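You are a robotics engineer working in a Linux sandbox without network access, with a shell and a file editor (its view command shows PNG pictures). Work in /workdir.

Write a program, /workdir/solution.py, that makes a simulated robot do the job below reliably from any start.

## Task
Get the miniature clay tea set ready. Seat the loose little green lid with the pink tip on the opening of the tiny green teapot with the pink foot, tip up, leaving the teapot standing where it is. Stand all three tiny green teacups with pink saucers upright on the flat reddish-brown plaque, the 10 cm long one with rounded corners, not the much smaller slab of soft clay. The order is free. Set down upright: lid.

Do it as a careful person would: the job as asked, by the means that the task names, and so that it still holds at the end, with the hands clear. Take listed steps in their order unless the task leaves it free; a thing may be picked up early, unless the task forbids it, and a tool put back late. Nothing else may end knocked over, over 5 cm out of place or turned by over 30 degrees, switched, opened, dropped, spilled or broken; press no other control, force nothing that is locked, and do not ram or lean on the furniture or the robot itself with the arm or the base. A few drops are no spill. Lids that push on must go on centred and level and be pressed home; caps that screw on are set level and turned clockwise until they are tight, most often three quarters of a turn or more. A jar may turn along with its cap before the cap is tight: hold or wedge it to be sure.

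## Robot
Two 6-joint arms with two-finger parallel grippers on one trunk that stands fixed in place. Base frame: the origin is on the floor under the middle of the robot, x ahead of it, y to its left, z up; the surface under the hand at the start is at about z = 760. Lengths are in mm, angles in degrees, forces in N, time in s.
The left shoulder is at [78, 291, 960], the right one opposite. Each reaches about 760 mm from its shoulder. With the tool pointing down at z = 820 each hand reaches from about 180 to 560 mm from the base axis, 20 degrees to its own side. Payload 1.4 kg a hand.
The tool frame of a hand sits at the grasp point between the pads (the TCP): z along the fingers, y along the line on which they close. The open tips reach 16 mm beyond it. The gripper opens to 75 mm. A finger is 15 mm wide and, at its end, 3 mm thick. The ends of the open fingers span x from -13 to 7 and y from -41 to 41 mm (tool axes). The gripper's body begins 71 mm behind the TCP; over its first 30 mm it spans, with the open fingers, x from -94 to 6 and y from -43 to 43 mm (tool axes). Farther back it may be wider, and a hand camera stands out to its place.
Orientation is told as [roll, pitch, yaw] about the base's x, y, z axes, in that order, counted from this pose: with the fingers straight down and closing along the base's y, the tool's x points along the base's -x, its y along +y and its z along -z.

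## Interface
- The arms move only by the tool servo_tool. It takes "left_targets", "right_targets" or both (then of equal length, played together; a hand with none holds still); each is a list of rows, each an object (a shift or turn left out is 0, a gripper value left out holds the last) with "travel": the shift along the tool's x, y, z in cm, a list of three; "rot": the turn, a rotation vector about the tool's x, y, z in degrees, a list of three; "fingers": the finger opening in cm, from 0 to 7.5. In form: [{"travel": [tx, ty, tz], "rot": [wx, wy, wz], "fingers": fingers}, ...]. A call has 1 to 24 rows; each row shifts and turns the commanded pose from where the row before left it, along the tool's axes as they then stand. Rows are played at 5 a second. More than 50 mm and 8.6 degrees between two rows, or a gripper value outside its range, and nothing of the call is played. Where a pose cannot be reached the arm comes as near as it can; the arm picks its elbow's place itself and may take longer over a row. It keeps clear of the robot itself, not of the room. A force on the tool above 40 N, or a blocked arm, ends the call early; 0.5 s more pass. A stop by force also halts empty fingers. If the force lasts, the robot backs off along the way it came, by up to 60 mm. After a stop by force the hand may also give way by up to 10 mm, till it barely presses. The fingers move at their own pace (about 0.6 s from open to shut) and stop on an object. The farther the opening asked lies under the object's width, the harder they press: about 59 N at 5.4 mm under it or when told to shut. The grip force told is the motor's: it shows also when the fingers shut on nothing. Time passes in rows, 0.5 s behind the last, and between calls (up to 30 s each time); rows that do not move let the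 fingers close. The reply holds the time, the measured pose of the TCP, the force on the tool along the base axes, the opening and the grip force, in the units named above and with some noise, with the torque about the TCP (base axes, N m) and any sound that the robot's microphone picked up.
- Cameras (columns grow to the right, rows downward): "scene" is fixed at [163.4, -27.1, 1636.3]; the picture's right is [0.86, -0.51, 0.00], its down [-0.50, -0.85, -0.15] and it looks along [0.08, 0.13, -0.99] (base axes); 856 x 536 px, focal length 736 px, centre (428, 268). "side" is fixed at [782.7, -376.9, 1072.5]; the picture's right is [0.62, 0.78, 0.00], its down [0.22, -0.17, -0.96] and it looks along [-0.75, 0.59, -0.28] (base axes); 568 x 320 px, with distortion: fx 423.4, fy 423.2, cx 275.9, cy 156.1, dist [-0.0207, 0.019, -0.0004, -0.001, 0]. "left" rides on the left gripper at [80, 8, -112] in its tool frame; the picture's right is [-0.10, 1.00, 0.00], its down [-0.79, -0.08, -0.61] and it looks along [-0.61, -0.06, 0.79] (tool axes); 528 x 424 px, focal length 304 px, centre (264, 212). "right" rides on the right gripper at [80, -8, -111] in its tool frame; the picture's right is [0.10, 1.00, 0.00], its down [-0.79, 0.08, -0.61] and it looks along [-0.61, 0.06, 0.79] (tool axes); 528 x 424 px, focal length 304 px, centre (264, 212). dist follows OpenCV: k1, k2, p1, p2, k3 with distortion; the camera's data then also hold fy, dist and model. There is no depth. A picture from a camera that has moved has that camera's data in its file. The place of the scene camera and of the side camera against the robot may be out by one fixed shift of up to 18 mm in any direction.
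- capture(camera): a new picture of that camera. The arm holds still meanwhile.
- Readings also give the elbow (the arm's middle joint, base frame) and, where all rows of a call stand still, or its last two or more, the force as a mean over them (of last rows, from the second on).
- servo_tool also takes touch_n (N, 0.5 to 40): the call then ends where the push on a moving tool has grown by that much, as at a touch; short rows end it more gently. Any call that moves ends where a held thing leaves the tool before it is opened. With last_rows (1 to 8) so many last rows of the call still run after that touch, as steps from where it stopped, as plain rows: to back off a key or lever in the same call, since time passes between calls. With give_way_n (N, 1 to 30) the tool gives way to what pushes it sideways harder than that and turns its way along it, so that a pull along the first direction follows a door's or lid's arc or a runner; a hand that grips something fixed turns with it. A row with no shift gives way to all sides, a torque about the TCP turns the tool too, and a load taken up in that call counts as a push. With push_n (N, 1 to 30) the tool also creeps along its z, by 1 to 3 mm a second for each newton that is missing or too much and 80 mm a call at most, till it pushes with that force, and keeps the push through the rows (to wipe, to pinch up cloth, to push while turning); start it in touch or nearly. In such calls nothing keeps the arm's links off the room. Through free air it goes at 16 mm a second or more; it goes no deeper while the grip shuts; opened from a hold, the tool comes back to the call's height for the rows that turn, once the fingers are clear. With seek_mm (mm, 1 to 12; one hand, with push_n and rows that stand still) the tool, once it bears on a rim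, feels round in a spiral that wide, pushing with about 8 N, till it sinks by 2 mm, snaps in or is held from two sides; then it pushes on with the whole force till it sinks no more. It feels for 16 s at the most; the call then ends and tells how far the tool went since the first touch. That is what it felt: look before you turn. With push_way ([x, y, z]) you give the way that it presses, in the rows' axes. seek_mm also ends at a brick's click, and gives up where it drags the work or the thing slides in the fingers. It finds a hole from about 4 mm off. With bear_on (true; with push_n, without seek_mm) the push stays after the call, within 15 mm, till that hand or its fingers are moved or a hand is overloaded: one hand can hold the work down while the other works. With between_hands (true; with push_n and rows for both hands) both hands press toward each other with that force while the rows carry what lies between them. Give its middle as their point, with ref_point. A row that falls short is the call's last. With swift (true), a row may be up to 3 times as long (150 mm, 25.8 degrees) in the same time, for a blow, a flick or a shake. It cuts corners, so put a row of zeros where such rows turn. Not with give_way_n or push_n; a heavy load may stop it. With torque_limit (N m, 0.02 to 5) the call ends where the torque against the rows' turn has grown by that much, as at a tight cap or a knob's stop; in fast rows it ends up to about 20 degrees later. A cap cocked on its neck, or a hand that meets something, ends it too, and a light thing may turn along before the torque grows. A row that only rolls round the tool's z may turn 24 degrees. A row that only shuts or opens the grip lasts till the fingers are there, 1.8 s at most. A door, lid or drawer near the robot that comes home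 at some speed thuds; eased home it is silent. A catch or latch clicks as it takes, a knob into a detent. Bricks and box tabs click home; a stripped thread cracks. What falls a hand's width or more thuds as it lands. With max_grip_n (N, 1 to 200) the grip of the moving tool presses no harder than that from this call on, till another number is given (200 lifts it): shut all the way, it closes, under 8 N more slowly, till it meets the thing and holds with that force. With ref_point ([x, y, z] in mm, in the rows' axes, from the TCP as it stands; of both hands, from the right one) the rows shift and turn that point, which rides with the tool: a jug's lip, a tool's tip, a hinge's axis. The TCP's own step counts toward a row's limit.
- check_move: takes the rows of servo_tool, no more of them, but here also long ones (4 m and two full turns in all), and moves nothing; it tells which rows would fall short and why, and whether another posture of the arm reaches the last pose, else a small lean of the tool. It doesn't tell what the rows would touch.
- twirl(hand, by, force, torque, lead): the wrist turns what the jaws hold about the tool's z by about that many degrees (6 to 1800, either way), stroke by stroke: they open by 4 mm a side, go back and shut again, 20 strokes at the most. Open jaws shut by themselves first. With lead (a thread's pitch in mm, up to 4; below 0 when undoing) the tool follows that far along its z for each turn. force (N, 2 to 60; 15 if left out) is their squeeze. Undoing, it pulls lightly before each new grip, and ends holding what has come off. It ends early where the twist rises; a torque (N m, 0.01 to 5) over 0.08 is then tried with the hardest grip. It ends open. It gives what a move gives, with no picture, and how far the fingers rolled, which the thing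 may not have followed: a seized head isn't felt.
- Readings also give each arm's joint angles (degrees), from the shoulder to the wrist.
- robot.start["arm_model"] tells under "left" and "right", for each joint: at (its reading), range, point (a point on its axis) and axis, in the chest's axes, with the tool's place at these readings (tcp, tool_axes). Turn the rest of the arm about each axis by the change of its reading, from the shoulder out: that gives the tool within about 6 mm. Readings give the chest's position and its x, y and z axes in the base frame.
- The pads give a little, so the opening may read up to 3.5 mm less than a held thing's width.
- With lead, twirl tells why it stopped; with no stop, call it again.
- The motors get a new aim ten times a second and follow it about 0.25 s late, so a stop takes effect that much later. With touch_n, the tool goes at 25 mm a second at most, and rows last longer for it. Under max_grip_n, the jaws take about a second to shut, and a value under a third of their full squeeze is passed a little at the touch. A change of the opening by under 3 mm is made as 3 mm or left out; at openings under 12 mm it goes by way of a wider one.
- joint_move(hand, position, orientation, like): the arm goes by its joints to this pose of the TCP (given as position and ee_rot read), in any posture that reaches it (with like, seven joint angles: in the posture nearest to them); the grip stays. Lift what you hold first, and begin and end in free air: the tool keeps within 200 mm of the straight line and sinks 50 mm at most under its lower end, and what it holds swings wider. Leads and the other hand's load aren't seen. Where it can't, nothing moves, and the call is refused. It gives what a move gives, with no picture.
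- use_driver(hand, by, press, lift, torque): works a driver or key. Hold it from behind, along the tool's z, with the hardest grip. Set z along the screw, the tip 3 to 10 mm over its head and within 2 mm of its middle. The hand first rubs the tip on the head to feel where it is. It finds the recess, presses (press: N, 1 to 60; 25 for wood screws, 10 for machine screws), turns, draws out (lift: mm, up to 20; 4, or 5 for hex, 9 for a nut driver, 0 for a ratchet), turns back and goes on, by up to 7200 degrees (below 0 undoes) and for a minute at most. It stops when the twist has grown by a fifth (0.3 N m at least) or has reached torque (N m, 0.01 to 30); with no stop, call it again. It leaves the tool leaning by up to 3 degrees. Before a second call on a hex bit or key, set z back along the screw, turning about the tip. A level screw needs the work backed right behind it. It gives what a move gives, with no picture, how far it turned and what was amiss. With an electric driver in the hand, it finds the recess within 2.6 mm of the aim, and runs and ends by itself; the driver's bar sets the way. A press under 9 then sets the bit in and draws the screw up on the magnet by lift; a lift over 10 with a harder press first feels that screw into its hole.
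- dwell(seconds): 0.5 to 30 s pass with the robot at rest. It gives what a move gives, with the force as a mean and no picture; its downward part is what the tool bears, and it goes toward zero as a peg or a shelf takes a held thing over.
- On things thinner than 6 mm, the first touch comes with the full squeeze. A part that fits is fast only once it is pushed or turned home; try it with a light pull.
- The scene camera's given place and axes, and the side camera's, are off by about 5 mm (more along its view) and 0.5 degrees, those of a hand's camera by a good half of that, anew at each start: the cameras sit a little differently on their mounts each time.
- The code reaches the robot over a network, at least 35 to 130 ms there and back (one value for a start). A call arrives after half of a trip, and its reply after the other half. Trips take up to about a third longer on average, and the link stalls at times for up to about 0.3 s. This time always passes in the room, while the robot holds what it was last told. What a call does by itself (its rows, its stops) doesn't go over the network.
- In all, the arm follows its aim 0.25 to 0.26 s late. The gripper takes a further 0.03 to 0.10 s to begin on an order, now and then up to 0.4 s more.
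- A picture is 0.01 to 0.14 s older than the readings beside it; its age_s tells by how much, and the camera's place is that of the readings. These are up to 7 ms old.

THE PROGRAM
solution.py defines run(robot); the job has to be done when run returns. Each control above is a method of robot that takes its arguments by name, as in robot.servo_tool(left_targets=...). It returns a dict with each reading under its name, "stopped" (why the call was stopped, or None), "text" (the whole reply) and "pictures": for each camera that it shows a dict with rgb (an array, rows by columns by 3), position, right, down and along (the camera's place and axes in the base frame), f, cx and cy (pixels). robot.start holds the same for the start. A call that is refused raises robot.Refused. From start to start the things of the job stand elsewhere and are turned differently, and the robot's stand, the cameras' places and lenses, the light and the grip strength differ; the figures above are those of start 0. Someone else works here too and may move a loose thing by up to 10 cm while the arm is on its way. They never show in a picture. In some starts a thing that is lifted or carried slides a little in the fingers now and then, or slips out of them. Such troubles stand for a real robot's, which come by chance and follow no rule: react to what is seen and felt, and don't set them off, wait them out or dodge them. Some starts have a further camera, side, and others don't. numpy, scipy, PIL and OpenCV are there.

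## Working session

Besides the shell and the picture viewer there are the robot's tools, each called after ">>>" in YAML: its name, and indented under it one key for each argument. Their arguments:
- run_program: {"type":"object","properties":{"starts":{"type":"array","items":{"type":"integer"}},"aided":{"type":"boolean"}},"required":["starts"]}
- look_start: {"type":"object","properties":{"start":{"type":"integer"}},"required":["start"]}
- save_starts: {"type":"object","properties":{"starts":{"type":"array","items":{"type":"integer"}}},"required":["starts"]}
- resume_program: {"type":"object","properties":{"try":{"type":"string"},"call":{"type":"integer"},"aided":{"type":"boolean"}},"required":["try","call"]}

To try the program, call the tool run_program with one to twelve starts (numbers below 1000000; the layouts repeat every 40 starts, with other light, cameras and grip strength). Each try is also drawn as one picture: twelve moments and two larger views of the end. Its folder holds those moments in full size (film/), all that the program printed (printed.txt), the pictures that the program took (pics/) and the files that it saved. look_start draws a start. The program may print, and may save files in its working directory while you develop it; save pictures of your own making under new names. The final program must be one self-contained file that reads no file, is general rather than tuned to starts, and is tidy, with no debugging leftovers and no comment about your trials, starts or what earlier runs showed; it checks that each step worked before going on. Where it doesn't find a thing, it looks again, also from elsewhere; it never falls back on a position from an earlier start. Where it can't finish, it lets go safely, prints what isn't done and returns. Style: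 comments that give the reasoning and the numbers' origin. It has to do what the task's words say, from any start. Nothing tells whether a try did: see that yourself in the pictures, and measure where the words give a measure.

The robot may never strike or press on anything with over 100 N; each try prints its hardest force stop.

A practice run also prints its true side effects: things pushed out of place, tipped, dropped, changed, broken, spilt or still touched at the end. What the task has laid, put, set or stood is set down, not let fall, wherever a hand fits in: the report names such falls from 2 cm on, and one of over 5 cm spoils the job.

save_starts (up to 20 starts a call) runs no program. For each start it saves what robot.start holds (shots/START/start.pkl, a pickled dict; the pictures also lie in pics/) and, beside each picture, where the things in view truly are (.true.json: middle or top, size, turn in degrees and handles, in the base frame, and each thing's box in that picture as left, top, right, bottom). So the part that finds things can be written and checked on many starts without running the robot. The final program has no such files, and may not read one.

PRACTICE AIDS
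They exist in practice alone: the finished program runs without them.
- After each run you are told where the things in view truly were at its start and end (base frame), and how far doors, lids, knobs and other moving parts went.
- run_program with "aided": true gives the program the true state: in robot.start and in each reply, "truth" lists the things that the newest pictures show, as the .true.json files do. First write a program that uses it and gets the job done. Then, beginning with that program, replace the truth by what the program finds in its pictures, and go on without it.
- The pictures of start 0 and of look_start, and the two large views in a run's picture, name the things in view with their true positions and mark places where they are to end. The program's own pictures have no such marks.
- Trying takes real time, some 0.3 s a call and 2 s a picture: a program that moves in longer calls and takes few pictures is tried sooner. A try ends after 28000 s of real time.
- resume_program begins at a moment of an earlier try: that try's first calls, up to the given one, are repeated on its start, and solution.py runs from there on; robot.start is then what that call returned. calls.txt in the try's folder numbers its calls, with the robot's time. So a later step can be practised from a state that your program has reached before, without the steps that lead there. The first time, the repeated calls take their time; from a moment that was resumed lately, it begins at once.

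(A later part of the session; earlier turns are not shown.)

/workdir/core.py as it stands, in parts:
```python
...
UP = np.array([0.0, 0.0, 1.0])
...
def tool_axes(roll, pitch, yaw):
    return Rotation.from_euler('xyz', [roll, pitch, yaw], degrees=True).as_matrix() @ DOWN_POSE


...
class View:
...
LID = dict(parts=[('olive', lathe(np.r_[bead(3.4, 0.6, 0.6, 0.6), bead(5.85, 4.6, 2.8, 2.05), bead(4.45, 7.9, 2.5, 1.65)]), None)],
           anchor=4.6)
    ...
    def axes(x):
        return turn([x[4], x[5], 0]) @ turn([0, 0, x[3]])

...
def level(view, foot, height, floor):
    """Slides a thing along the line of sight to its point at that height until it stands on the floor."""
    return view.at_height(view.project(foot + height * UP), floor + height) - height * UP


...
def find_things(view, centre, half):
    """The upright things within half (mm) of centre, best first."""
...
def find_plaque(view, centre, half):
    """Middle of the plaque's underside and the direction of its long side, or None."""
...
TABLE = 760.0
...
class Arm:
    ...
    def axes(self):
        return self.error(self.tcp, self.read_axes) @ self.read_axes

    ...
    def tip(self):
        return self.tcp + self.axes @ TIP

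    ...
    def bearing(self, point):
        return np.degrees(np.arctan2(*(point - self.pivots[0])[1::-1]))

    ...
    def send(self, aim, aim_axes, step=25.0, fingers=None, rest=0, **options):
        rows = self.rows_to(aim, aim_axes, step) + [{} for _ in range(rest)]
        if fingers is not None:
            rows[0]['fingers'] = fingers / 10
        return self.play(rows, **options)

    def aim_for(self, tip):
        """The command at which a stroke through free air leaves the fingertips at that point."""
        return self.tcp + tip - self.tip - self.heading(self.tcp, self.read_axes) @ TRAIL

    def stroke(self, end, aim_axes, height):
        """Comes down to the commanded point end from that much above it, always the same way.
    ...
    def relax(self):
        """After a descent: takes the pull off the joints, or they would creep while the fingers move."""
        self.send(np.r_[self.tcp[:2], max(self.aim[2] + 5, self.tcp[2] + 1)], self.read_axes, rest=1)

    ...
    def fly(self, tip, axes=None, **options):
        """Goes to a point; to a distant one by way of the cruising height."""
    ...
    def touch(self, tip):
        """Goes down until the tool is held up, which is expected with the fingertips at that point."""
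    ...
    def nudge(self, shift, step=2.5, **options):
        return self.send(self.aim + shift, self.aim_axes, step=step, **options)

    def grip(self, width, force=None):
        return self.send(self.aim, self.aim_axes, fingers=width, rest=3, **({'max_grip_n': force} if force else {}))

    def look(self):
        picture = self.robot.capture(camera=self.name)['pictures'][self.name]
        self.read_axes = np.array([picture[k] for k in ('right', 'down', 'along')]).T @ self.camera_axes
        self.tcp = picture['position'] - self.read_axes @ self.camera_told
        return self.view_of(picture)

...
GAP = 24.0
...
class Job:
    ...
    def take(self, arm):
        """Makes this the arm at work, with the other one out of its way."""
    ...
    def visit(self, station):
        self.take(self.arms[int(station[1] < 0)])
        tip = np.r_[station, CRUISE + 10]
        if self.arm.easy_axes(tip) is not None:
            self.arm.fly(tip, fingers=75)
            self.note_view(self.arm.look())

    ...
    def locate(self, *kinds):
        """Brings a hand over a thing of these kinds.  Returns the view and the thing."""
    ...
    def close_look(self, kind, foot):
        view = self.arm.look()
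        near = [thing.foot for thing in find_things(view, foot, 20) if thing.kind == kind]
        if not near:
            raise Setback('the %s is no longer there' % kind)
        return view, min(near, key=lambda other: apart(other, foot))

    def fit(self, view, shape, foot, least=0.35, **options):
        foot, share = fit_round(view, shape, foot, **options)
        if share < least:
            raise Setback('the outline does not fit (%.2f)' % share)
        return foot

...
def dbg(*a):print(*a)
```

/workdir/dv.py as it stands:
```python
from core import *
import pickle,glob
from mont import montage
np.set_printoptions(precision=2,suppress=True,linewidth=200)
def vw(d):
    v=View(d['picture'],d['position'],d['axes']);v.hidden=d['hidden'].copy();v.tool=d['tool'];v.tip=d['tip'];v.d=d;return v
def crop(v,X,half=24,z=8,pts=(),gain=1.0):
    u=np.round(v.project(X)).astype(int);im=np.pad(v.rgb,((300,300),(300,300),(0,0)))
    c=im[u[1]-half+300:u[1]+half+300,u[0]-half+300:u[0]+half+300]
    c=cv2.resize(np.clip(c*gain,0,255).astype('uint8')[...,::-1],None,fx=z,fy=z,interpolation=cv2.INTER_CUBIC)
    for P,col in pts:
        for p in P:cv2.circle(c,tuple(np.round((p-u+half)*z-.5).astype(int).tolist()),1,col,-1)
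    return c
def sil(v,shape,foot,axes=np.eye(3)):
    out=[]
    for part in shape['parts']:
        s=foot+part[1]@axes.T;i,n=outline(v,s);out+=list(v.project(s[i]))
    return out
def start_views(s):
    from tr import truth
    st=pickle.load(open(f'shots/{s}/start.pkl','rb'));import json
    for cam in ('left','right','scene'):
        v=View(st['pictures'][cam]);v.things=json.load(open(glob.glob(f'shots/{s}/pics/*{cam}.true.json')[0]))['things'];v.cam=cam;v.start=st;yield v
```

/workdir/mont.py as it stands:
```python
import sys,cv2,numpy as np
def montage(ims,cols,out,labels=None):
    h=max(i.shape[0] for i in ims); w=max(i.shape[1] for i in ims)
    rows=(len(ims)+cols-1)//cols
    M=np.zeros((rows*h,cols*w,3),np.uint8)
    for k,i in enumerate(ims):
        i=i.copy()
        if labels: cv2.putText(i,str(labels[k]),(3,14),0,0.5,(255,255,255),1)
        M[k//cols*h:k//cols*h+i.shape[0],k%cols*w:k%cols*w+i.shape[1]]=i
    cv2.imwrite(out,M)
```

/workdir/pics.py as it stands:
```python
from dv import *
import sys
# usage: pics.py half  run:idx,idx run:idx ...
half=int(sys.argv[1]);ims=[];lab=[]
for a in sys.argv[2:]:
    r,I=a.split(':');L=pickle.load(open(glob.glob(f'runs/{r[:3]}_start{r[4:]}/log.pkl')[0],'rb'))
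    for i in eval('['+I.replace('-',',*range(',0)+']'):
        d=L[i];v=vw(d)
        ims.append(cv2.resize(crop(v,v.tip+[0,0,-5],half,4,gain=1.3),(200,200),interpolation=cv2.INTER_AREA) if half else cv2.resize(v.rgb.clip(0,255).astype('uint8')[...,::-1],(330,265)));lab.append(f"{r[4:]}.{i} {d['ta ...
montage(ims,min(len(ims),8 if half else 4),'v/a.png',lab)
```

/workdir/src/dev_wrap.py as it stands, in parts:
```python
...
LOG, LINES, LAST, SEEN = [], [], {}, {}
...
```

View /workdir/v/a.png

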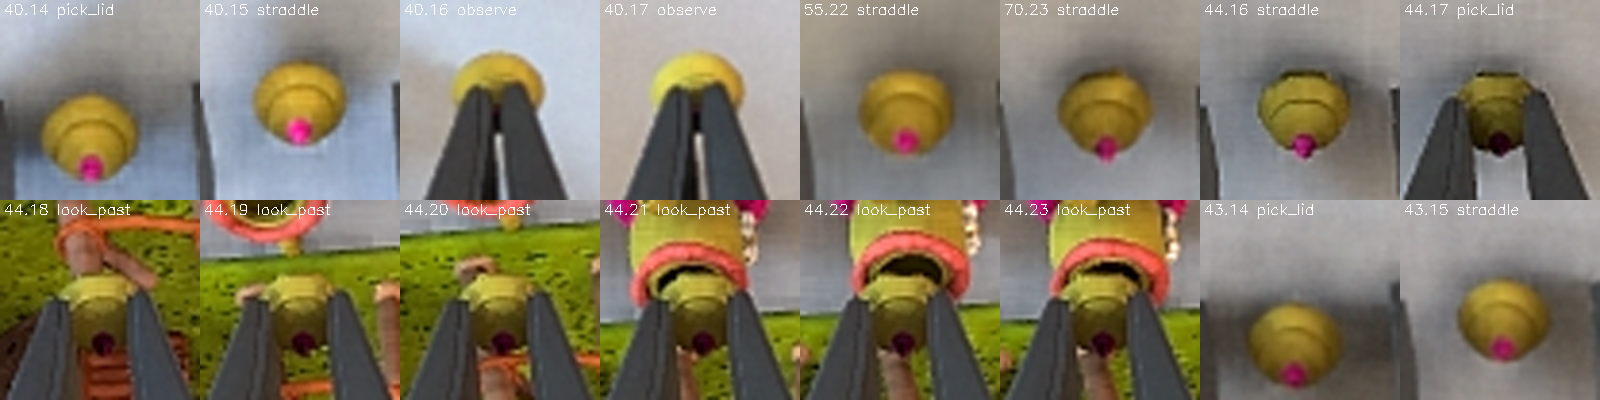

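```bash
cd /workdir && cat > src/dev_prof.py <<'E'


def _run(robot):
    job = Job(robot)
    job.plaque = find_plaque(View(robot.start['pictures']['scene']), np.array([400, 0, TABLE]), 350)
    job.take(job.arms[0])
    for s in ((260,150),(370,150),(330,280)): job.visit(s)
    arm = job.arm
    lid = job.locate('lid')[1]
    foot = lid.foot; axes = tool_axes(0, 0, arm.bearing(foot))
    arm.fly(foot + 42 * UP, axes, fingers=GAP)
    view, foot = job.close_look('lid', foot)
    foot = job.fit(view, LID, foot)
    arm.nudge(foot + 20 * UP - arm.tip, step=5)
    foot = job.fit(arm.look(), LID, foot)
    aim_axes = arm.aim_axes
    arm.touch(foot + UP); floor = arm.tip[2]; end = arm.aim.copy(); zt = arm.tcp[2]
    dbg('floor pressed', floor, LAST[arm.name + '_wrist_force'])
    arm.relax(); dbg('floor relaxed', arm.tip[2] - floor, LAST[arm.name + '_wrist_force'])
    for force in (2, 6):
        arm.grip(0, force); dbg('table', force, arm.width, arm.tip[2] - floor, LAST[arm.name + '_grip_force'])
        arm.grip(18)
        arm.stroke(np.r_[end[:2], zt + 12 - 3], aim_axes, 15)
        for k in range(22):
            arm.relax(); z = arm.tip[2] - floor
            arm.grip(0, force); w = arm.width; z2 = arm.tip[2] - floor; f = LAST[arm.name + '_grip_force']
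            arm.grip(17)
            dbg('force', force, 'z %.1f -> %.1f  width %.1f  f %.1f' % (z, z2, w, f))
            if z < 2.5: break
            top = arm.tip[2]
            arm.send(np.r_[end[:2], arm.tcp[2] - 2.5], aim_axes)
            for _ in range(8):
                if arm.tip[2] < top - 0.4: break
                arm.nudge(-0.5 * UP)
        arm.look()
    arm.nudge(40 * UP, step=8)
E
cat core.py src/dev_wrap.py src/dev_prof.py > solution.py
```

```text
(no output)
```

>>> run_program:
  starts: [40,55]
  aided: true

```text
start 40: the program ran to its end; ended at 301 s after 215 calls; force stops 0; side effects: none; picture: runs/022_start40/film.png
truly, at the start (base frame, mm): clay teapot lid middle [258.0, 226.0, 766.0], turned 67.0 degrees; clay teapot middle [381.0, 160.0, 771.0], turned -77.0 degrees; clay teacup with pressed-on saucer middle [420.0, -43.0, 770.0], turned 47.0 degrees; clay base plaque top [280.0, 50.0, 766.0], turned -90.0 degrees; clay teacup with pressed-on saucer middle [415.0, -86.0, 769.0], turned -128.0 degrees; clay teacup with pressed-on saucer middle [368.0, -68.0, 765.0], turned 169.0 degrees; clay base plaque middle [280.0, 50.0, 763.0], turned -90.0 degrees; orange clay figurine middle [412.0, 67.0, 779.0], turned -90.0 degrees; small wooden tray middle [415.0, -85.0, 764.0], turned -90.0 degrees; clay plate middle [407.0, -218.0, 769.0], turned -90.0 degrees; clay ox middle [439.0, 73.0, 787.0], turned -90.0 degrees; clay cooking stove middle [443.0, -212.0, 774.0], turned -82.0 degrees; clay plate middle [407.0, -252.0, 769.0], turned -90.0 degrees; clay watermelon half middle [483.0, 74.0, 800.0], turned -90.0 degrees; clay watermelon half middle [480.0, 64.0, 800.0], turned -90.0 degrees; clay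 watermelon middle [484.0, 52.0, 804.0], turned -90.0 degrees
truly, at the end (base frame, mm): clay teapot lid middle [257.0, 225.0, 766.0], turned 67.0 degrees; clay teapot middle [381.0, 160.0, 771.0], turned -77.0 degrees; clay teacup with pressed-on saucer middle [420.0, -43.0, 770.0], turned 47.0 degrees; clay base plaque top [280.0, 50.0, 766.0], turned -90.0 degrees; clay teacup with pressed-on saucer middle [415.0, -86.0, 769.0], turned -128.0 degrees; clay teacup with pressed-on saucer middle [368.0, -68.0, 765.0], turned 169.0 degrees; clay base plaque middle [280.0, 50.0, 763.0], turned -90.0 degrees; clay plum middle [409.0, -360.0, 773.0], turned -40.0 degrees; clay lemon middle [409.0, -326.0, 773.0], turned -90.0 degrees; orange clay figurine middle [412.0, 67.0, 779.0], turned -90.0 degrees; clay flatbread middle [409.0, -290.0, 769.0], turned -90.0 degrees; clay pail middle [451.0, -372.0, 777.0], turned -90.0 degrees; clay cooking pot middle [449.0, -336.0, 774.0], turned -90.0 degrees; clay water pitcher middle [453.0, -302.0, 776.0], turned -90.0 degrees; clay ox middle [439.0, 73.0, 787.0], turned -90.0 degrees; clay plate middle [407.0, -252.0, 769.0], turned -90.0 degrees
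10 pictures;

start 55: the program ran to its end; ended at 313 s after 236 calls; force stops 0; side effects: none; picture: runs/022_start55/film.png
truly, at the start (base frame, mm): clay teapot lid middle [355.0, 184.0, 766.0], turned 118.0 degrees; clay teapot middle [435.0, 170.0, 771.0], turned 80.0 degrees; clay teacup with pressed-on saucer middle [444.0, 28.0, 766.0], turned 180.0 degrees; clay base plaque top [330.0, 100.0, 766.0], turned -90.0 degrees; clay teacup with pressed-on saucer middle [465.0, -36.0, 769.0], turned -128.0 degrees; clay teacup with pressed-on saucer middle [441.0, -77.0, 769.0], turned 180.0 degrees; clay base plaque middle [330.0, 100.0, 763.0], turned -90.0 degrees; orange clay figurine middle [462.0, 117.0, 779.0], turned -90.0 degrees; clay ox middle [490.0, 123.0, 787.0], turned -90.0 degrees; small wooden tray middle [465.0, -35.0, 764.0], turned -90.0 degrees; clay plate middle [457.0, -168.0, 769.0], turned -90.0 degrees; clay watermelon half middle [530.0, 114.0, 800.0], turned -90.0 degrees; clay watermelon half middle [533.0, 124.0, 800.0], turned -90.0 degrees; clay plate middle [457.0, -202.0, 769.0], turned -90.0 degrees; clay watermelon middle [534.0, 102.0, 804.0], turned -90.0 degrees; clay cooking stove middle [493.0, -162.0, 774.0], turned -82.0 degrees
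truly, at the end (base frame, mm): clay teapot lid middle [397.0, 163.0, 765.0], turned -119.0 degrees; clay teapot middle [435.0, 170.0, 771.0], turned 80.0 degrees; clay teacup with pressed-on saucer middle [444.0, 28.0, 766.0], turned 180.0 degrees; clay base plaque top [330.0, 100.0, 766.0], turned -90.0 degrees; clay teacup with pressed-on saucer middle [465.0, -36.0, 769.0], turned -128.0 degrees; clay teacup with pressed-on saucer middle [441.0, -77.0, 769.0], turned 180.0 degrees; clay base plaque middle [330.0, 100.0, 763.0], turned -90.0 degrees; orange clay figurine middle [462.0, 117.0, 779.0], turned -90.0 degrees; clay ox middle [490.0, 123.0, 787.0], turned -90.0 degrees; clay watermelon half middle [533.0, 124.0, 800.0], turned -90.0 degrees; clay watermelon half middle [530.0, 114.0, 800.0], turned -90.0 degrees; clay watermelon middle [534.0, 102.0, 804.0], turned -90.0 degrees; clay fruit cart middle [546.0, 111.0, 780.0], turned -90.0 degrees; clay strawberry middle [548.0, 121.0, 801.0], turned -90.0 degrees; clay apple middle [555.0, 113.0, 802.0], turned -90.0 degrees; clay orange middle [559.0, 122.0, 803.0], turned -90.0 degrees
truly, parts that move: banding wheel plate turns from 0 (shut) to 360 (open) degrees: -0 at the start, -0 to -0 on the way, -0 at the end
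10 pictures;
```

```bash
cd /workdir && paste <(cut -c11-62 runs/022_start40/dbg.txt) <(cut -c11-62 runs/022_start55/dbg.txt) | column -t -s$'\t'
```

```text
bash: column: command not found
```

```bash
cd /workdir && paste -d'|' <(cut -c11-60 runs/022_start40/dbg.txt | sed 's/force //;s/width/w/') <(cut -c11-60 runs/022_start55/dbg.txt| sed 's/force //;s/width/w/')
```

```text
calibrated left [ 2.21 -2.53  0.  ] 1.00|calibrated left [-1.56 -1.86  0.  ] 1.00
touch [ 1.97 -1.18 -4.16] 2.50 9.12|touch [ 1.28 -1.12 -4.2 ] 3.94 9.16
floor pressed 759.99 [-0.7, 1.4, 9.7]|floor pressed 759.99 [-1.6, 1.1, 6.4]
floor relaxed 0.30 [2.1, 1.5, -0.3]|floor relaxed 0.50 [0.1, -0.9, 1.1]
table 2 11.20 0.30 5.90|table 2 11.20 0.50 4.60
2 z 11.9 -> 13.5  w 0.0  f 7.6|   tilt teapot lid [397.0, 164.0, 765.0] 115
2 z 13.5 -> 15.5  w 0.0  f 33.4|   tilt teapot lid [397.0, 163.0, 765.0] 115
2 z 14.6 -> 15.5  w 0.0  f 33.3|2 z 11.6 -> 12.7  w 0.0  f 6.0
2 z 16.3 -> 16.5  w 0.0  f 10.6|2 z 11.1 -> 11.1  w 0.0  f 28.4
2 z 17.1 -> 17.7  w 0.0  f 11.7|2 z 10.4 -> 10.7  w 0.0  f 28.6
2 z 18.2 -> 19.3  w 0.0  f 33.7|2 z 10.9 -> 11.0  w 0.0  f 9.2
2 z 19.6 -> 19.7  w 0.0  f 33.9|2 z 11.4 -> 11.4  w 0.0  f 9.5
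2 z 20.2 -> 20.4  w 0.0  f 33.6|2 z 11.3 -> 11.1  w 0.0  f 29.1
2 z 20.6 -> 21.1  w 0.0  f 33.4|2 z 11.2 -> 11.2  w 0.0  f 28.2
2 z 20.9 -> 21.3  w 0.0  f 33.6|2 z 11.6 -> 11.6  w 0.0  f 29.6
2 z 21.0 -> 21.1  w 0.0  f 11.7|2 z 11.4 -> 11.6  w 0.0  f 29.6
2 z 20.7 -> 22.1  w 0.0  f 34.4|2 z 11.1 -> 11.7  w 0.0  f 29.0
2 z 22.0 -> 23.1  w 0.0  f 34.2|2 z 11.8 -> 11.8  w 0.0  f 28.7
2 z 22.9 -> 22.9  w 0.0  f 33.6|2 z 11.8 -> 11.7  w 0.0  f 29.1
2 z 22.7 -> 24.2  w 0.0  f 34.0|2 z 11.6 -> 11.7  w 0.0  f 9.8
2 z 24.4 -> 24.6  w 0.0  f 33.6|2 z 11.5 -> 11.4  w 0.0  f 28.9
2 z 25.4 -> 26.0  w 0.0  f 34.1|2 z 10.9 -> 10.5  w 0.0  f 28.8
2 z 25.7 -> 26.7  w 0.0  f 10.9|2 z 10.1 -> 9.8  w 0.0  f 9.4
2 z 26.8 -> 27.1  w 0.0  f 10.8|2 z 9.8 -> 9.9  w 0.0  f 10.2
2 z 27.1 -> 28.5  w 0.0  f 11.3|2 z 9.6 -> 10.0  w 0.0  f 9.3
2 z 28.4 -> 28.4  w 0.0  f 34.5|2 z 9.9 -> 10.1  w 0.0  f 29.3
2 z 28.4 -> 28.9  w 0.0  f 11.2|2 z 10.5 -> 10.8  w 0.0  f 9.5
table 6 0.00 28.00 34.10|2 z 10.9 -> 10.8  w 0.0  f 29.0
6 z 12.2 -> 14.0  w 0.0  f 10.9|2 z 10.2 -> 10.1  w 0.0  f 28.7
6 z 13.7 -> 14.0  w 0.0  f 34.4|table 6 0.00 9.61 28.90
6 z 14.1 -> 14.1  w 0.0  f 34.5|6 z 14.5 -> 14.5  w 0.0  f 9.6
6 z 14.2 -> 14.8  w 0.0  f 8.5|6 z 14.0 -> 14.3  w 0.0  f 1.7
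6 z 15.3 -> 16.3  w 0.0  f 34.4|6 z 13.3 -> 13.2  w 0.0  f 28.9
6 z 16.4 -> 16.6  w 0.0  f 33.9|6 z 13.2 -> 13.3  w 0.0  f 29.2
6 z 17.2 -> 17.2  w 0.0  f 33.6|6 z 12.8 -> 12.9  w 0.0  f 28.8
6 z 17.4 -> 17.4  w 0.0  f 33.5|6 z 11.9 -> 11.9  w 0.0  f 10.2
6 z 17.4 -> 18.6  w 0.0  f 33.9|6 z 12.0 -> 12.3  w 0.0  f 9.7
6 z 18.4 -> 19.2  w 0.0  f 10.9|6 z 12.2 -> 12.2  w 0.0  f 28.8
6 z 18.5 -> 18.6  w 0.0  f 33.8|6 z 12.9 -> 13.0  w 0.0  f 28.5
6 z 18.1 -> 18.5  w 0.0  f 8.7|6 z 13.2 -> 13.2  w 0.0  f 29.0
6 z 18.8 -> 19.8  w 0.0  f 11.2|6 z 13.4 -> 13.4  w 0.0  f 29.0
6 z 20.0 -> 20.1  w 0.0  f 33.8|6 z 14.0 -> 14.0  w 0.0  f 28.9
6 z 19.6 -> 20.2  w 0.0  f 34.0|6 z 13.7 -> 13.8  w 0.0  f 25.4
6 z 19.5 -> 20.0  w 0.0  f 33.7|6 z 14.0 -> 14.1  w 0.0  f 29.1
6 z 19.2 -> 19.6  w 0.0  f 11.6|6 z 14.0 -> 14.6  w 0.0  f 28.9
6 z 19.4 -> 20.8  w 0.0  f 8.7|6 z 14.3 -> 14.4  w 0.0  f 8.0
6 z 21.1 -> 21.4  w 0.0  f 11.5|6 z 14.0 -> 14.0  w 0.0  f 7.9
6 z 21.5 -> 21.8  w 0.0  f 10.9|6 z 13.8 -> 13.9  w 0.0  f 9.9
6 z 22.5 -> 23.4  w 0.0  f 34.2|6 z 13.1 -> 13.0  w 0.0  f 28.5
6 z 22.3 -> 23.4  w 0.0  f 33.9|6 z 11.8 -> 11.3  w 0.0  f 28.9
|6 z 11.1 -> 10.6  w 0.0  f 29.4
|6 z 10.4 -> 11.0  w 0.0  f 28.4
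```

```bash
cd /workdir && cat > src/dev_prof.py <<'E'


def _run(robot):
    job = Job(robot)
    job.plaque = find_plaque(View(robot.start['pictures']['scene']), np.array([400, 0, TABLE]), 350)
    job.take(job.arms[0])
    for s in ((260,150),(370,150),(330,280)): job.visit(s)
    arm = job.arm
    lid = job.locate('lid')[1]
    foot = lid.foot; axes = tool_axes(0, -4, arm.bearing(foot))
    arm.fly(foot + 42 * UP, axes, fingers=GAP)
    view, foot = job.close_look('lid', foot)
    foot = job.fit(view, LID, foot)
    arm.nudge(foot + 20 * UP - arm.tip, step=5)
    foot = job.fit(arm.look(), LID, foot)
    aim_axes = arm.aim_axes
    arm.touch(foot + UP); arm.relax()
    ends = np.array([(x, y * (arm.width / 2 + 1), 0) for x in (-5.3, 5.3) for y in (-1, 1)])
    floor = (arm.tip + ends @ arm.axes.T)[:, 2].min(); dbg('floor', floor)
    view = arm.look(); foot = level(view, job.fit(view, LID, foot), 4.6, floor)
    ac = arm.axes[:, 1] * [1, 1, 0]
    for off, h in [(0,3),(1,3),(-1,2),(2,3),(-2,3),(0,3.5),(3,2),(-3,3),(0,4),(1,4),(0,4.5),(-1,4.5),(0,5),(0,5.5)]:
        arm.stroke(arm.aim_for(foot + off * ac + h * UP), aim_axes, 22); arm.relax()
        view = arm.look(); foot = level(view, job.fit(view, LID, foot), 4.6, floor)
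        e = arm.tip - foot; t0 = arm.tip
        arm.grip(0, 20); w = arm.width; T = [t.get('tilt') for t in LAST['truth'] if t['name'] == 'clay teapot lid']
        dbg('across %.1f ahead %.1f h %.1f -> w %.1f tilt' % (e @ ac, e @ np.cross(ac, UP), e[2], w), T, 'moved', (arm.tip - t0).round(1))
        arm.grip(GAP); foot = foot + (e @ ac) * ac
    arm.nudge(40 * UP, step=8)
E
cat core.py src/dev_wrap.py src/dev_prof.py > solution.py
```

```text
(no output)
```

>>> run_program:
  starts: [40,55,44]
  aided: true

```text
start 40: the program ran to its end; ended at 67 s after 50 calls; force stops 1, the hardest at 41 N; side effects: teapot lid is still touched; picture: runs/023_start40/film.png
truly, at the start (base frame, mm): clay teapot lid middle [258.0, 226.0, 766.0], turned 67.0 degrees; clay teapot middle [381.0, 160.0, 771.0], turned -77.0 degrees; clay teacup with pressed-on saucer middle [420.0, -43.0, 770.0], turned 47.0 degrees; clay base plaque top [280.0, 50.0, 766.0], turned -90.0 degrees; clay teacup with pressed-on saucer middle [415.0, -86.0, 769.0], turned -128.0 degrees; clay teacup with pressed-on saucer middle [368.0, -68.0, 765.0], turned 169.0 degrees; clay base plaque middle [280.0, 50.0, 763.0], turned -90.0 degrees; orange clay figurine middle [412.0, 67.0, 779.0], turned -90.0 degrees; small wooden tray middle [415.0, -85.0, 764.0], turned -90.0 degrees; clay plate middle [407.0, -218.0, 769.0], turned -90.0 degrees; clay ox middle [439.0, 73.0, 787.0], turned -90.0 degrees; clay cooking stove middle [443.0, -212.0, 774.0], turned -82.0 degrees; clay plate middle [407.0, -252.0, 769.0], turned -90.0 degrees; clay watermelon half middle [483.0, 74.0, 800.0], turned -90.0 degrees; clay watermelon half middle [480.0, 64.0, 800.0], turned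 -90.0 degrees; clay watermelon middle [484.0, 52.0, 804.0], turned -90.0 degrees
truly, at the end (base frame, mm): clay teapot lid middle [261.0, 222.0, 767.0], turned 64.0 degrees; clay teapot middle [381.0, 160.0, 771.0], turned -77.0 degrees; clay teacup with pressed-on saucer middle [420.0, -43.0, 770.0], turned 47.0 degrees; clay base plaque top [280.0, 50.0, 766.0], turned -90.0 degrees; clay teacup with pressed-on saucer middle [415.0, -86.0, 769.0], turned -128.0 degrees; clay teacup with pressed-on saucer middle [368.0, -68.0, 765.0], turned 169.0 degrees; clay base plaque middle [280.0, 50.0, 763.0], turned -90.0 degrees; orange clay figurine middle [412.0, 67.0, 779.0], turned -90.0 degrees; clay plum middle [409.0, -360.0, 773.0], turned -40.0 degrees; clay lemon middle [409.0, -326.0, 773.0], turned -90.0 degrees; clay ox middle [439.0, 73.0, 787.0], turned -90.0 degrees; clay flatbread middle [409.0, -290.0, 769.0], turned -90.0 degrees; clay pail middle [451.0, -372.0, 777.0], turned -90.0 degrees; clay cooking pot middle [449.0, -336.0, 774.0], turned -90.0 degrees; clay water pitcher middle [453.0, -302.0, 776.0], turned -90.0 degrees; clay plate middle [407.0, -252.0, 769.0], turned -90.0 degrees
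elf.aim, self.aim_axes, fingers=width, rest=3, **({'max_grip_n': force} if force else {}))
           ~~~~~~~~~^^^^^^^^^^^^^^^^^^^^^^^^^^^^^^^^^^^^^^^^^^^^^^^^^^^^^^^^^^^^^^^^^^^^^^^^^^^^^^^^^^^^^^^^^^^^
  File "solution.py", line 556, in send
    return self.play(rows, **options)
           ~~~~~~~~~^^^^^^^^^^^^^^^^^
  File "solution.py", line 549, in play
    raise Setback(reply['stopped'] or 'the arm fell short')
<run_path>.Setback: stopped in row 1 (left hand): the force on the tool passed its limit at 41 N (the readings are from after the stop); the commanded pose is now the measured one

14 pictures;

start 55: the program ran to its end; ended at 146 s after 98 calls; force stops 0; side effects: none; picture: runs/023_start55/film.png
truly, at the start (base frame, mm): clay teapot lid middle [355.0, 184.0, 766.0], turned 118.0 degrees; clay teapot middle [435.0, 170.0, 771.0], turned 80.0 degrees; clay teacup with pressed-on saucer middle [444.0, 28.0, 766.0], turned 180.0 degrees; clay base plaque top [330.0, 100.0, 766.0], turned -90.0 degrees; clay teacup with pressed-on saucer middle [465.0, -36.0, 769.0], turned -128.0 degrees; clay teacup with pressed-on saucer middle [441.0, -77.0, 769.0], turned 180.0 degrees; clay base plaque middle [330.0, 100.0, 763.0], turned -90.0 degrees; orange clay figurine middle [462.0, 117.0, 779.0], turned -90.0 degrees; clay ox middle [490.0, 123.0, 787.0], turned -90.0 degrees; small wooden tray middle [465.0, -35.0, 764.0], turned -90.0 degrees; clay plate middle [457.0, -168.0, 769.0], turned -90.0 degrees; clay watermelon half middle [530.0, 114.0, 800.0], turned -90.0 degrees; clay watermelon half middle [533.0, 124.0, 800.0], turned -90.0 degrees; clay plate middle [457.0, -202.0, 769.0], turned -90.0 degrees; clay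 watermelon middle [534.0, 102.0, 804.0], turned -90.0 degrees; clay cooking stove middle [493.0, -162.0, 774.0], turned -82.0 degrees
truly, at the end (base frame, mm): clay teapot lid middle [365.0, 177.0, 766.0], turned 110.0 degrees; clay teapot middle [435.0, 170.0, 771.0], turned 80.0 degrees; clay teacup with pressed-on saucer middle [444.0, 28.0, 766.0], turned 180.0 degrees; clay base plaque top [330.0, 100.0, 766.0], turned -90.0 degrees; clay teacup with pressed-on saucer middle [465.0, -36.0, 769.0], turned -128.0 degrees; clay teacup with pressed-on saucer middle [441.0, -77.0, 769.0], turned 180.0 degrees; clay base plaque middle [330.0, 100.0, 763.0], turned -90.0 degrees; orange clay figurine middle [462.0, 117.0, 779.0], turned -90.0 degrees; clay ox middle [490.0, 123.0, 787.0], turned -90.0 degrees; clay watermelon half middle [533.0, 124.0, 800.0], turned -90.0 degrees; clay watermelon half middle [530.0, 114.0, 800.0], turned -90.0 degrees; clay watermelon middle [534.0, 102.0, 804.0], turned -90.0 degrees; clay fruit cart middle [546.0, 111.0, 780.0], turned -90.0 degrees; clay strawberry middle [548.0, 121.0, 801.0], turned -90.0 degrees; clay apple middle [555.0, 113.0, 802.0], turned -90.0 degrees; clay orange middle [559.0, 122.0, 803.0], turned -90.0 degrees
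truly, parts that move: banding wheel plate turns from 0 (shut) to 360 (open) degrees: -0 at the start, -0 to -0 on the way, -0 at the end
23 pictures;

start 44: the program ran to its end; ended at 48 s after 41 calls; force stops 0; side effects: teapot lid is still touched; picture: runs/023_start44/film.png
truly, at the start (base frame, mm): clay teapot lid middle [406.0, 313.0, 766.0], turned -166.0 degrees; clay teapot middle [563.0, 164.0, 771.0], turned -169.0 degrees; clay teacup with pressed-on saucer middle [503.0, -121.0, 770.0], turned -80.0 degrees; clay base plaque top [380.0, 50.0, 766.0], turned -90.0 degrees; clay teacup with pressed-on saucer middle [515.0, -86.0, 769.0], turned -128.0 degrees; clay teacup with pressed-on saucer middle [495.0, -45.0, 769.0], turned 51.0 degrees; clay base plaque middle [380.0, 50.0, 763.0], turned -90.0 degrees; orange clay figurine middle [512.0, 67.0, 779.0], turned -90.0 degrees; clay ox middle [539.0, 73.0, 787.0], turned -90.0 degrees; clay watermelon half middle [583.0, 74.0, 800.0], turned -90.0 degrees; clay watermelon half middle [580.0, 64.0, 800.0], turned -90.0 degrees; blue clay figurine middle [635.0, 234.0, 782.0], turned -90.0 degrees; clay watermelon middle [584.0, 52.0, 804.0], turned -90.0 degrees; clay strawberry middle [598.0, 71.0, 801.0], turned -90.0 degrees; clay doll middle [644.0, 217.0, 784.0], turned -90.0 degrees; clay fruit cart middle [596.0, 61.0, 780.0], turned -90.0 degrees
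truly, at the end (base frame, mm): clay teapot lid middle [413.0, 301.0, 765.0], turned -155.0 degrees; clay teapot middle [563.0, 164.0, 771.0], turned -169.0 degrees; clay teacup with pressed-on saucer middle [503.0, -121.0, 770.0], turned -80.0 degrees; clay base plaque top [380.0, 50.0, 766.0], turned -90.0 degrees; clay teacup with pressed-on saucer middle [515.0, -86.0, 769.0], turned -128.0 degrees; clay teacup with pressed-on saucer middle [495.0, -45.0, 769.0], turned 51.0 degrees; pea of soft clay middle [592.0, 436.0, 772.0]; blue clay figurine middle [635.0, 234.0, 782.0], turned -90.0 degrees; clay doll middle [644.0, 217.0, 784.0], turned -90.0 degrees; pink clay figurine middle [662.0, 300.0, 783.0], turned -90.0 degrees; white work tile middle [575.0, 510.0, 763.0], turned -90.0 degrees; soft clay ball middle [624.0, 461.0, 779.0]; clay base plaque middle [380.0, 50.0, 763.0], turned -90.0 degrees; pea of soft clay middle [593.0, 501.0, 771.0]; orange clay figurine middle [512.0, 67.0, 779.0], turned -90.0 degrees; clay plum middle [509.0, -360.0, 773.0], turned -40.0 degrees
truly, parts that move: banding wheel plate turns from 0 (shut) to 360 (open) degrees: -0 at the start, -0 to -0 on the way, -0 at the end
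Traceback (most recent call last):
  File "solution.py", line 1095, in run
    _run(Spy(robot))
    ~~~~^^^^^^^^^^^^
  File "solution.py", line 1124, in _run
    view = arm.look(); foot = level(view, job.fit(view, LID, foot), 4.6, floor)
                                          ~~~~~~~^^^^^^^^^^^^^^^^^
  File "solution.py", line 797, in fit
    raise Setback('the outline does not fit (%.2f)' % share)
<run_path>.Setback: the outline does not fit (0.00)

12 pictures;
```

```bash
cd /workdir && for d in runs/023*; do echo $d; cut -c11-90 $d/dbg.txt | grep -v -e calib -e touch; done
```

```text
runs/023_start40
floor 759.74
across -0.3 ahead 0.2 h 2.9 -> w 10.6 tilt [0] moved [-1.1  0.1  0.6]
across 0.8 ahead -0.5 h 1.9 -> w 10.9 tilt [0] moved [-0.6  0.2  0.4]
across -1.5 ahead -1.6 h 0.8 -> w 10.9 tilt [0] moved [0.  0.8 0.5]
across 1.0 ahead -0.5 h 2.8 -> w 10.7 tilt [0] moved [-1.7  0.   1.1]
STOP stopped in row 1 (left hand): the force on the tool passed its limit at 41 
runs/023_start44
floor 760.38
across 0.3 ahead 1.3 h 4.2 -> w 10.6 tilt [0] moved [-1.2 -0.2 -0.2]
across 1.4 ahead 4.2 h 5.4 -> w 7.7 tilt [6] moved [ 3.9 -0.1  5.3]
   tilt teapot lid [414.0, 303.0, 765.0] 104
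   tilt teapot lid [413.0, 302.0, 765.0] 121
   tilt teapot lid [413.0, 301.0, 765.0] 124
runs/023_start55
floor 760.14
across -0.6 ahead 2.0 h 3.5 -> w 10.8 tilt [0] moved [ 0.3  0.3 -0.2]
across 0.8 ahead 1.4 h 4.6 -> w 10.1 tilt [6] moved [-0.5  0.5  0.4]
across -2.4 ahead 1.4 h 1.6 -> w 10.8 tilt [0] moved [ 0.1  0.3 -0.1]
across 2.0 ahead 1.6 h 4.7 -> w 7.6 tilt [2] moved [1.1 0.4 2.2]
across -1.7 ahead -0.6 h 3.2 -> w 10.8 tilt [0] moved [-0.9  0.8 -0.1]
across 0.0 ahead 2.7 h 3.2 -> w 10.8 tilt [0] moved [ 1.5 -0.2  0.5]
across 2.8 ahead 0.8 h 3.3 -> w 10.8 tilt [0] moved [ 0.1 -0.  -0.3]
across -2.9 ahead 0.0 h 3.5 -> w 10.8 tilt [0] moved [-0.3  0.2 -0. ]
across 0.2 ahead 1.4 h 5.1 -> w 7.9 tilt [2] moved [1.1 0.1 2. ]
across 1.8 ahead -2.3 h 4.9 -> w 7.6 tilt [3] moved [ 2.4 -0.5  1.8]
across -0.6 ahead -1.9 h 4.8 -> w 7.9 tilt [2] moved [ 1.2 -0.2  2.2]
across -1.2 ahead -1.8 h 4.6 -> w 7.6 tilt [1] moved [1.  0.1 2. ]
across -0.6 ahead -1.3 h 6.1 -> w 7.6 tilt [0] moved [0.3 0.4 0.1]
across -1.0 ahead 0.6 h 8.1 -> w 1.8 tilt [1] moved [ 1.5 -0.2  2.1]
```

```bash
cd /workdir && sed -n '/placed 0/,$p' runs/021_start44/dbg.txt | cut -c1-75 | awk '/straddle/{n++; if(n%3)next}1' | head -36; echo == 70; sed -n '/placed 0/,$p' runs/021_start70/dbg.txt | cut -c1-90 | grep -v straddle; echo == 55;  sed -n '/placed 0/,$p' runs/021_start55/dbg.txt | cut -c1-90 | grep -v straddle; grep -B3 SETBACK runs/021_start50/dbg.txt; grep -B3 "cup is no" runs/021_start40/dbg.txt;  grep -B3 SETBACK runs/021_start43/dbg.txt
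```

```text
 95   393 placed 0
 95   393 plan 2 -1 1.07 8 22.50 45.00
 97   402 plan 1 -1 3.67 16 60.00 22.50
 97   402 cup [504.33 -37.18 760.  ] 40.00 [0.02 1.   0.  ] -17.27
 99   412 touch [ 0.93 -2.42  3.4 ] 1.99 9.29
 99   428 straddle 2 [-0.69 -0.55 -0.59] 4.21
100   437 straddle 4 [-1.37  0.63  0.34] 5.08
101   446 straddle 6 [-1.72 -0.22  2.02] 7.19
102   456 straddle 8 [-2.09  2.13  0.91] 7.14
103   465 straddle 10 [-0.64  1.4   1.56] 8.72
104   469 SETBACK the fingers do not get into place
105   476 placed 0
105   476 plan 2 -1 2.65 16 30.00 45.00
106   479 plan 1 -1 3.86 16 22.50 22.50
106   479 cup [508.88 -31.04 760.  ] 40.00 [-1.    0.07  0.  ] -14.38
108   486    tilt teacup wit [499.0, -39.0, 770.0] 11
108   487    tilt teacup wit [501.0, -38.0, 771.0] 28
108   489 touch [4.65 0.99 0.17] 4.26 11.01
108   497 straddle 0 [ 3.94 -2.54  2.83] 5.44
108   510 straddle 3 [-3.32 -0.35  1.91] 10.19
108   523 SETBACK something is in the way of the fingers
109   528 placed 0
109   528 plan 2 -1 2.91 16 30.00 45.00
110   531 plan 1 -1 2.87 12 15.00 37.50
110   531 cup [513.01 -51.76 760.  ] 10.00 [-1.    0.02  0.  ] -14.41
112   540 touch [-0.13 -1.46  4.32] 3.07 9.99
112   548 straddle 0 [ 0.16 -2.79  1.01] 4.00
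112   562 straddle 3 [ 1.83  0.11 -0.65] 4.72
113   571 straddle 5 [ 3.76  1.81 -1.66] 3.77
113   585 straddle 8 [0.62 0.27 0.35] 4.43
114   594 straddle 10 [-3.05 -0.76 -2.88] 1.79
114   598 SETBACK the fingers do not get into place
115   604 placed 0
115   604 plan 2 -1 3.14 16 22.50 45.00
116   607 plan 1 -1 2.83 12 37.50 37.50
116   607 cup [525.73 -75.85 760.  ] 240.00 [-1.   -0.08  0.  ] -19.18
== 70
 43   232 placed 0
 43   232 plan 2 -1 5.35 20 30.00 52.50
 45   242 plan 1 -1 5.15 20 45.00 52.50
 45   242 cup [520.75 -33.49 760.  ] 220.00 [ 1.   -0.03 -0.  ] -31.90
 47   252 touch [7.13 1.65 3.97] 4.90 12.08
 49   294 shut 9.40 [1.69 0.85 7.7 ]
 50   299 spot [-10.19  -6.28 -15.08]
 50   307 touch [5.28 2.78 2.9 ] 2.55 8.47
 51   315 placed 1
 51   315 plan 2 -1 5.19 20 30.00 52.50
 52   318 plan 1 -1 7.25 20 82.50 52.50
 52   318 cup [515.82 -66.42 760.  ] 290.00 [-0.05 -1.   -0.  ] -22.70
 54   323 SETBACK the cup is no longer there
 55   330 placed 1
 55   330 plan 2 -1 5.21 20 30.00 52.50
 56   334 plan 1 -1 7.25 20 82.50 52.50
 56   334 cup [515.35 -66.   760.  ] 290.00 [-0.08 -1.   -0.  ] -22.86
 57   337 SETBACK the cup is no longer there
 57   342 STOP None [ 108.28 -153.74    8.82]
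 57   342 SETBACK the arm fell short
 57   344 STOP None [  88.93 -127.06   10.4 ]
 57   344 SETBACK the arm fell short
 58   346 placed 1
 58   346 plan 2 -1 5.21 20 30.00 52.50
 59   350 plan 1 -1 7.49 20 -30.00 52.50
 59   350 cup [515.49 -66.66 760.  ] 300.00 [-0.06 -1.   -0.  ] -22.35
 61   354 SETBACK the cup is no longer there
 62   360 placed 1
 62   360 plan 2 -1 5.13 20 30.00 52.50
 63   362 plan 1 -1 6.98 20 75.00 52.50
 63   362 cup [515.52 -65.78 760.  ] 290.00 [-0.06 -1.   -0.  ] -23.16
 64   366 SETBACK the cup is no longer there
== 55
 45   302 placed 0
 45   302 plan 2 -1 1.18 8 30.00 52.50
 47   311 plan 1 -1 1.53 12 37.50 45.00
 47   311 cup [470.07 -34.06 760.  ] 230.00 [-1.   -0.04  0.  ] -26.35
 49   321 touch [3.74 3.08 5.56] 6 11.24
 51   358 shut 9.00 [0.87 0.6  8.58]
 52   363 spot [-13.05  -6.43 -23.33]
 52   371 touch [1.71 3.16 5.78] 5.93 11.48
 53   379 placed 1
 53   379 plan 2 -1 1.56 12 30.00 52.50
 54   382 plan 1 -1 3.73 12 30.00 52.50
 54   382 cup [442.72 -77.79 760.  ] 180.00 [ 0.03 -1.   -0.  ] -12.57
 56   394 touch [5.11 2.6  3.45] 6 11.69
 56   414 SETBACK something is in the way of the fingers
 57   420 placed 1
 57   420 plan 2 -1 1.63 12 30.00 52.50
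 58   423 plan 1 -1 3.49 12 30.00 52.50
 58   423 cup [441.33 -77.83 760.  ] 180.00 [ 0.03 -1.   -0.  ] -12.70
 60   434 touch [2.91 2.32 3.54] 6 11.72
 61   453 shut 9.40 [-0.04  0.69  7.77]
 62   458 spot [-12.73 -12.14 -29.65]
 62   465 touch [2.18 1.78 5.64] 4.05 11.27
 63   472 placed 2
 63   472 plan 2 1 1.25 12 -37.50 -30.00
 65   481 plan 1 1 8.19 8 -90.00 -30.00
 65   481 cup [449.15  27.58 760.  ] 180.00 [0.04 1.   0.  ] 1.45
 67   492 touch [-1.23  0.54  1.65] 0.52 7.44
 70   516 shut 14.80 [-0.8   3.82  4.56]
 71   520 spot [ -6.43   8.31 -19.39]
 71   528 touch [-2.77 -1.05  0.52] 0.46 6.31
 72   536 placed 2
 72   536 plan 2 -1 inf -8 0 -52.50
 72   536 SETBACK out of reach
 73   538 placed 2
 73   538 plan 2 -1 inf -8 0 -45.00
 73   538 SETBACK out of reach
 74   539 placed 2
 74   539 plan 2 -1 inf -8 0 -45.00
 74   539 SETBACK out of reach
 34   191 plan 2 -1 3.58 16 30.00 52.50
 35   194 plan 1 -1 3.76 16 22.50 52.50
 35   194 cup [513.36 -42.85 760.  ] 10.00 [0. 0. 0.] inf
 36   196 SETBACK the cup is no longer there
102   501 plan 2 -1 0.61 4 30.00 60.00
103   504 plan 1 -1 0.94 4 37.50 60.00
103   504 cup [417.29 -84.13 760.  ] 230.00 [ 1.   -0.03 -0.  ] -33.26
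104   507 SETBACK the cup is no longer there
 29   121 straddle 1 [ 0.11 -0.25  0.68] 6.09
 30   121 straddle 1 [-0.99  1.53  0.53] 6.09
 30   126 straddle 2 [ 0.35 -0.15  0.38] 6.09
 31   126 SETBACK the outline does not fit (0.33)
```

```bash
cd /workdir && python pics.py 60 021_70:52,53,56,60,63 021_50:35 021_40:103 021_43:30 021_44:97,98,99,100,101,102,103,106,107,112 021_55:65,66,67,68,69,71
```

```text
(no output)
```

View /workdir/v/a.png

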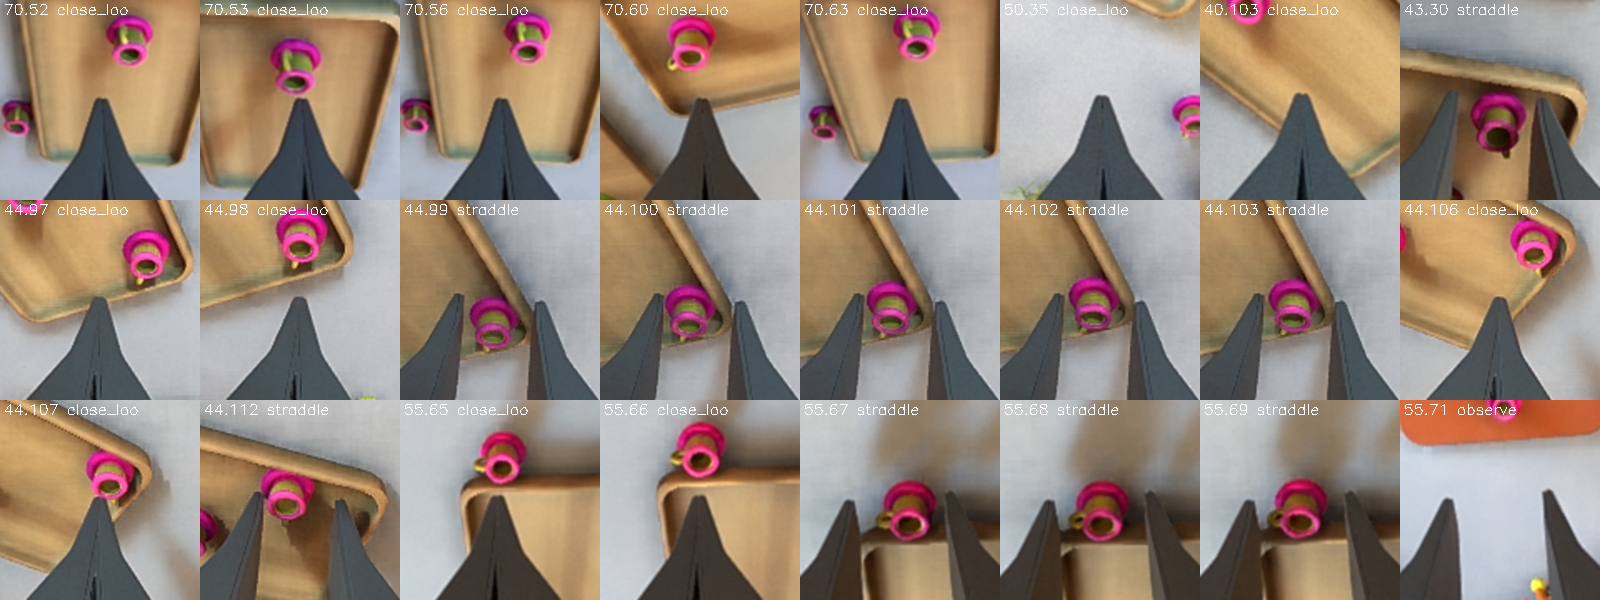

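```bash
cd /workdir && cat > an40.py <<'E'
from dv import *
import sys
for a in sys.argv[1:]:
    r,I=a.split(':');L=pickle.load(open(glob.glob(f'runs/{r[:3]}_start{r[4:]}/log.pkl')[0],'rb'))
    for i in eval('['+I+']'):
        d=L[i];v=vw(d);c=np.r_[v.tip[:2],760]
        T=[t for t in find_things(v,c,90) if t.kind=='cup']
        print(r,i,d['tag'],'tip',v.tip.round(),'found',[(t.foot[:2].round().tolist(),round(float(t.score),2)) for t in T],'true',[t['centre'][:2] for t in d['truth'] if 'teacup' in t['name']], find_plaque(v,c,150))
E
python an40.py 021_70:51,52,53,56,60 021_50:34,35 021_40:102,103 021_55:71,72; python pics.py 0 021_55:71,72 021_70:53 021_50:35
```

```text
021_70 51 observe tip [534. -65. 873.] found [([516.0, -66.0], 1.18), ([562.0, -14.0], 1.15)] true [[513.0, -68.0], [381.0, 77.0], [558.0, -13.0]] None
021_70 52 close_look tip [519. -71. 803.] found [([559.0, -17.0], 1.15)] true [[513.0, -68.0], [381.0, 77.0], [558.0, -13.0]] None
021_70 53 close_look tip [508. -63. 783.] found [([559.0, -17.0], 0.73)] true [[513.0, -68.0], [381.0, 77.0], [558.0, -13.0]] None
021_70 56 close_look tip [519. -71. 804.] found [([559.0, -18.0], 1.16), ([510.0, -62.0], 0.68)] true [[513.0, -68.0], [381.0, 77.0], [558.0, -13.0]] None
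021_70 60 close_look tip [520. -65. 794.] found [([566.0, -15.0], 0.71)] true [[513.0, -68.0], [381.0, 77.0], [558.0, -13.0]] None
021_50 34 observe tip [531. -47. 873.] found [([513.0, -43.0], 1.19)] true [[442.0, -122.0], [324.0, 22.0], [512.0, -45.0]] None
021_50 35 close_look tip [514. -44. 805.] found [([537.0, 9.0], 1.19)] true [[442.0, -122.0], [324.0, 22.0], [535.0, 3.0]] None
021_40 102 observe tip [432. -92. 872.] found [([417.0, -84.0], 1.21)] true [[271.0, 26.0], [415.0, -86.0], [294.0, 50.0]] None
021_40 103 close_look tip [418. -86. 804.] found [([418.0, -111.0], 1.21)] true [[271.0, 26.0], [417.0, -116.0], [294.0, 50.0]] None
021_55 71 observe tip [343. 103. 867.] found [([350.0, 103.0], 1.18), ([330.0, 77.0], 1.18), ([324.0, 135.0], 0.65)] true [[317.0, 130.0], [326.0, 73.0], [345.0, 101.0]] (array([332.95, 103.24, 760.  ]), 87.99044799804688)
021_55 72 observe tip [343. 103. 867.] found [([329.0, 76.0], 1.18), ([350.0, 103.0], 1.18), ([324.0, 135.0], 0.54)] true [[317.0, 130.0], [326.0, 73.0], [345.0, 101.0]] (array([333.04, 103.17, 760.  ]), 88.45184326171875)
```

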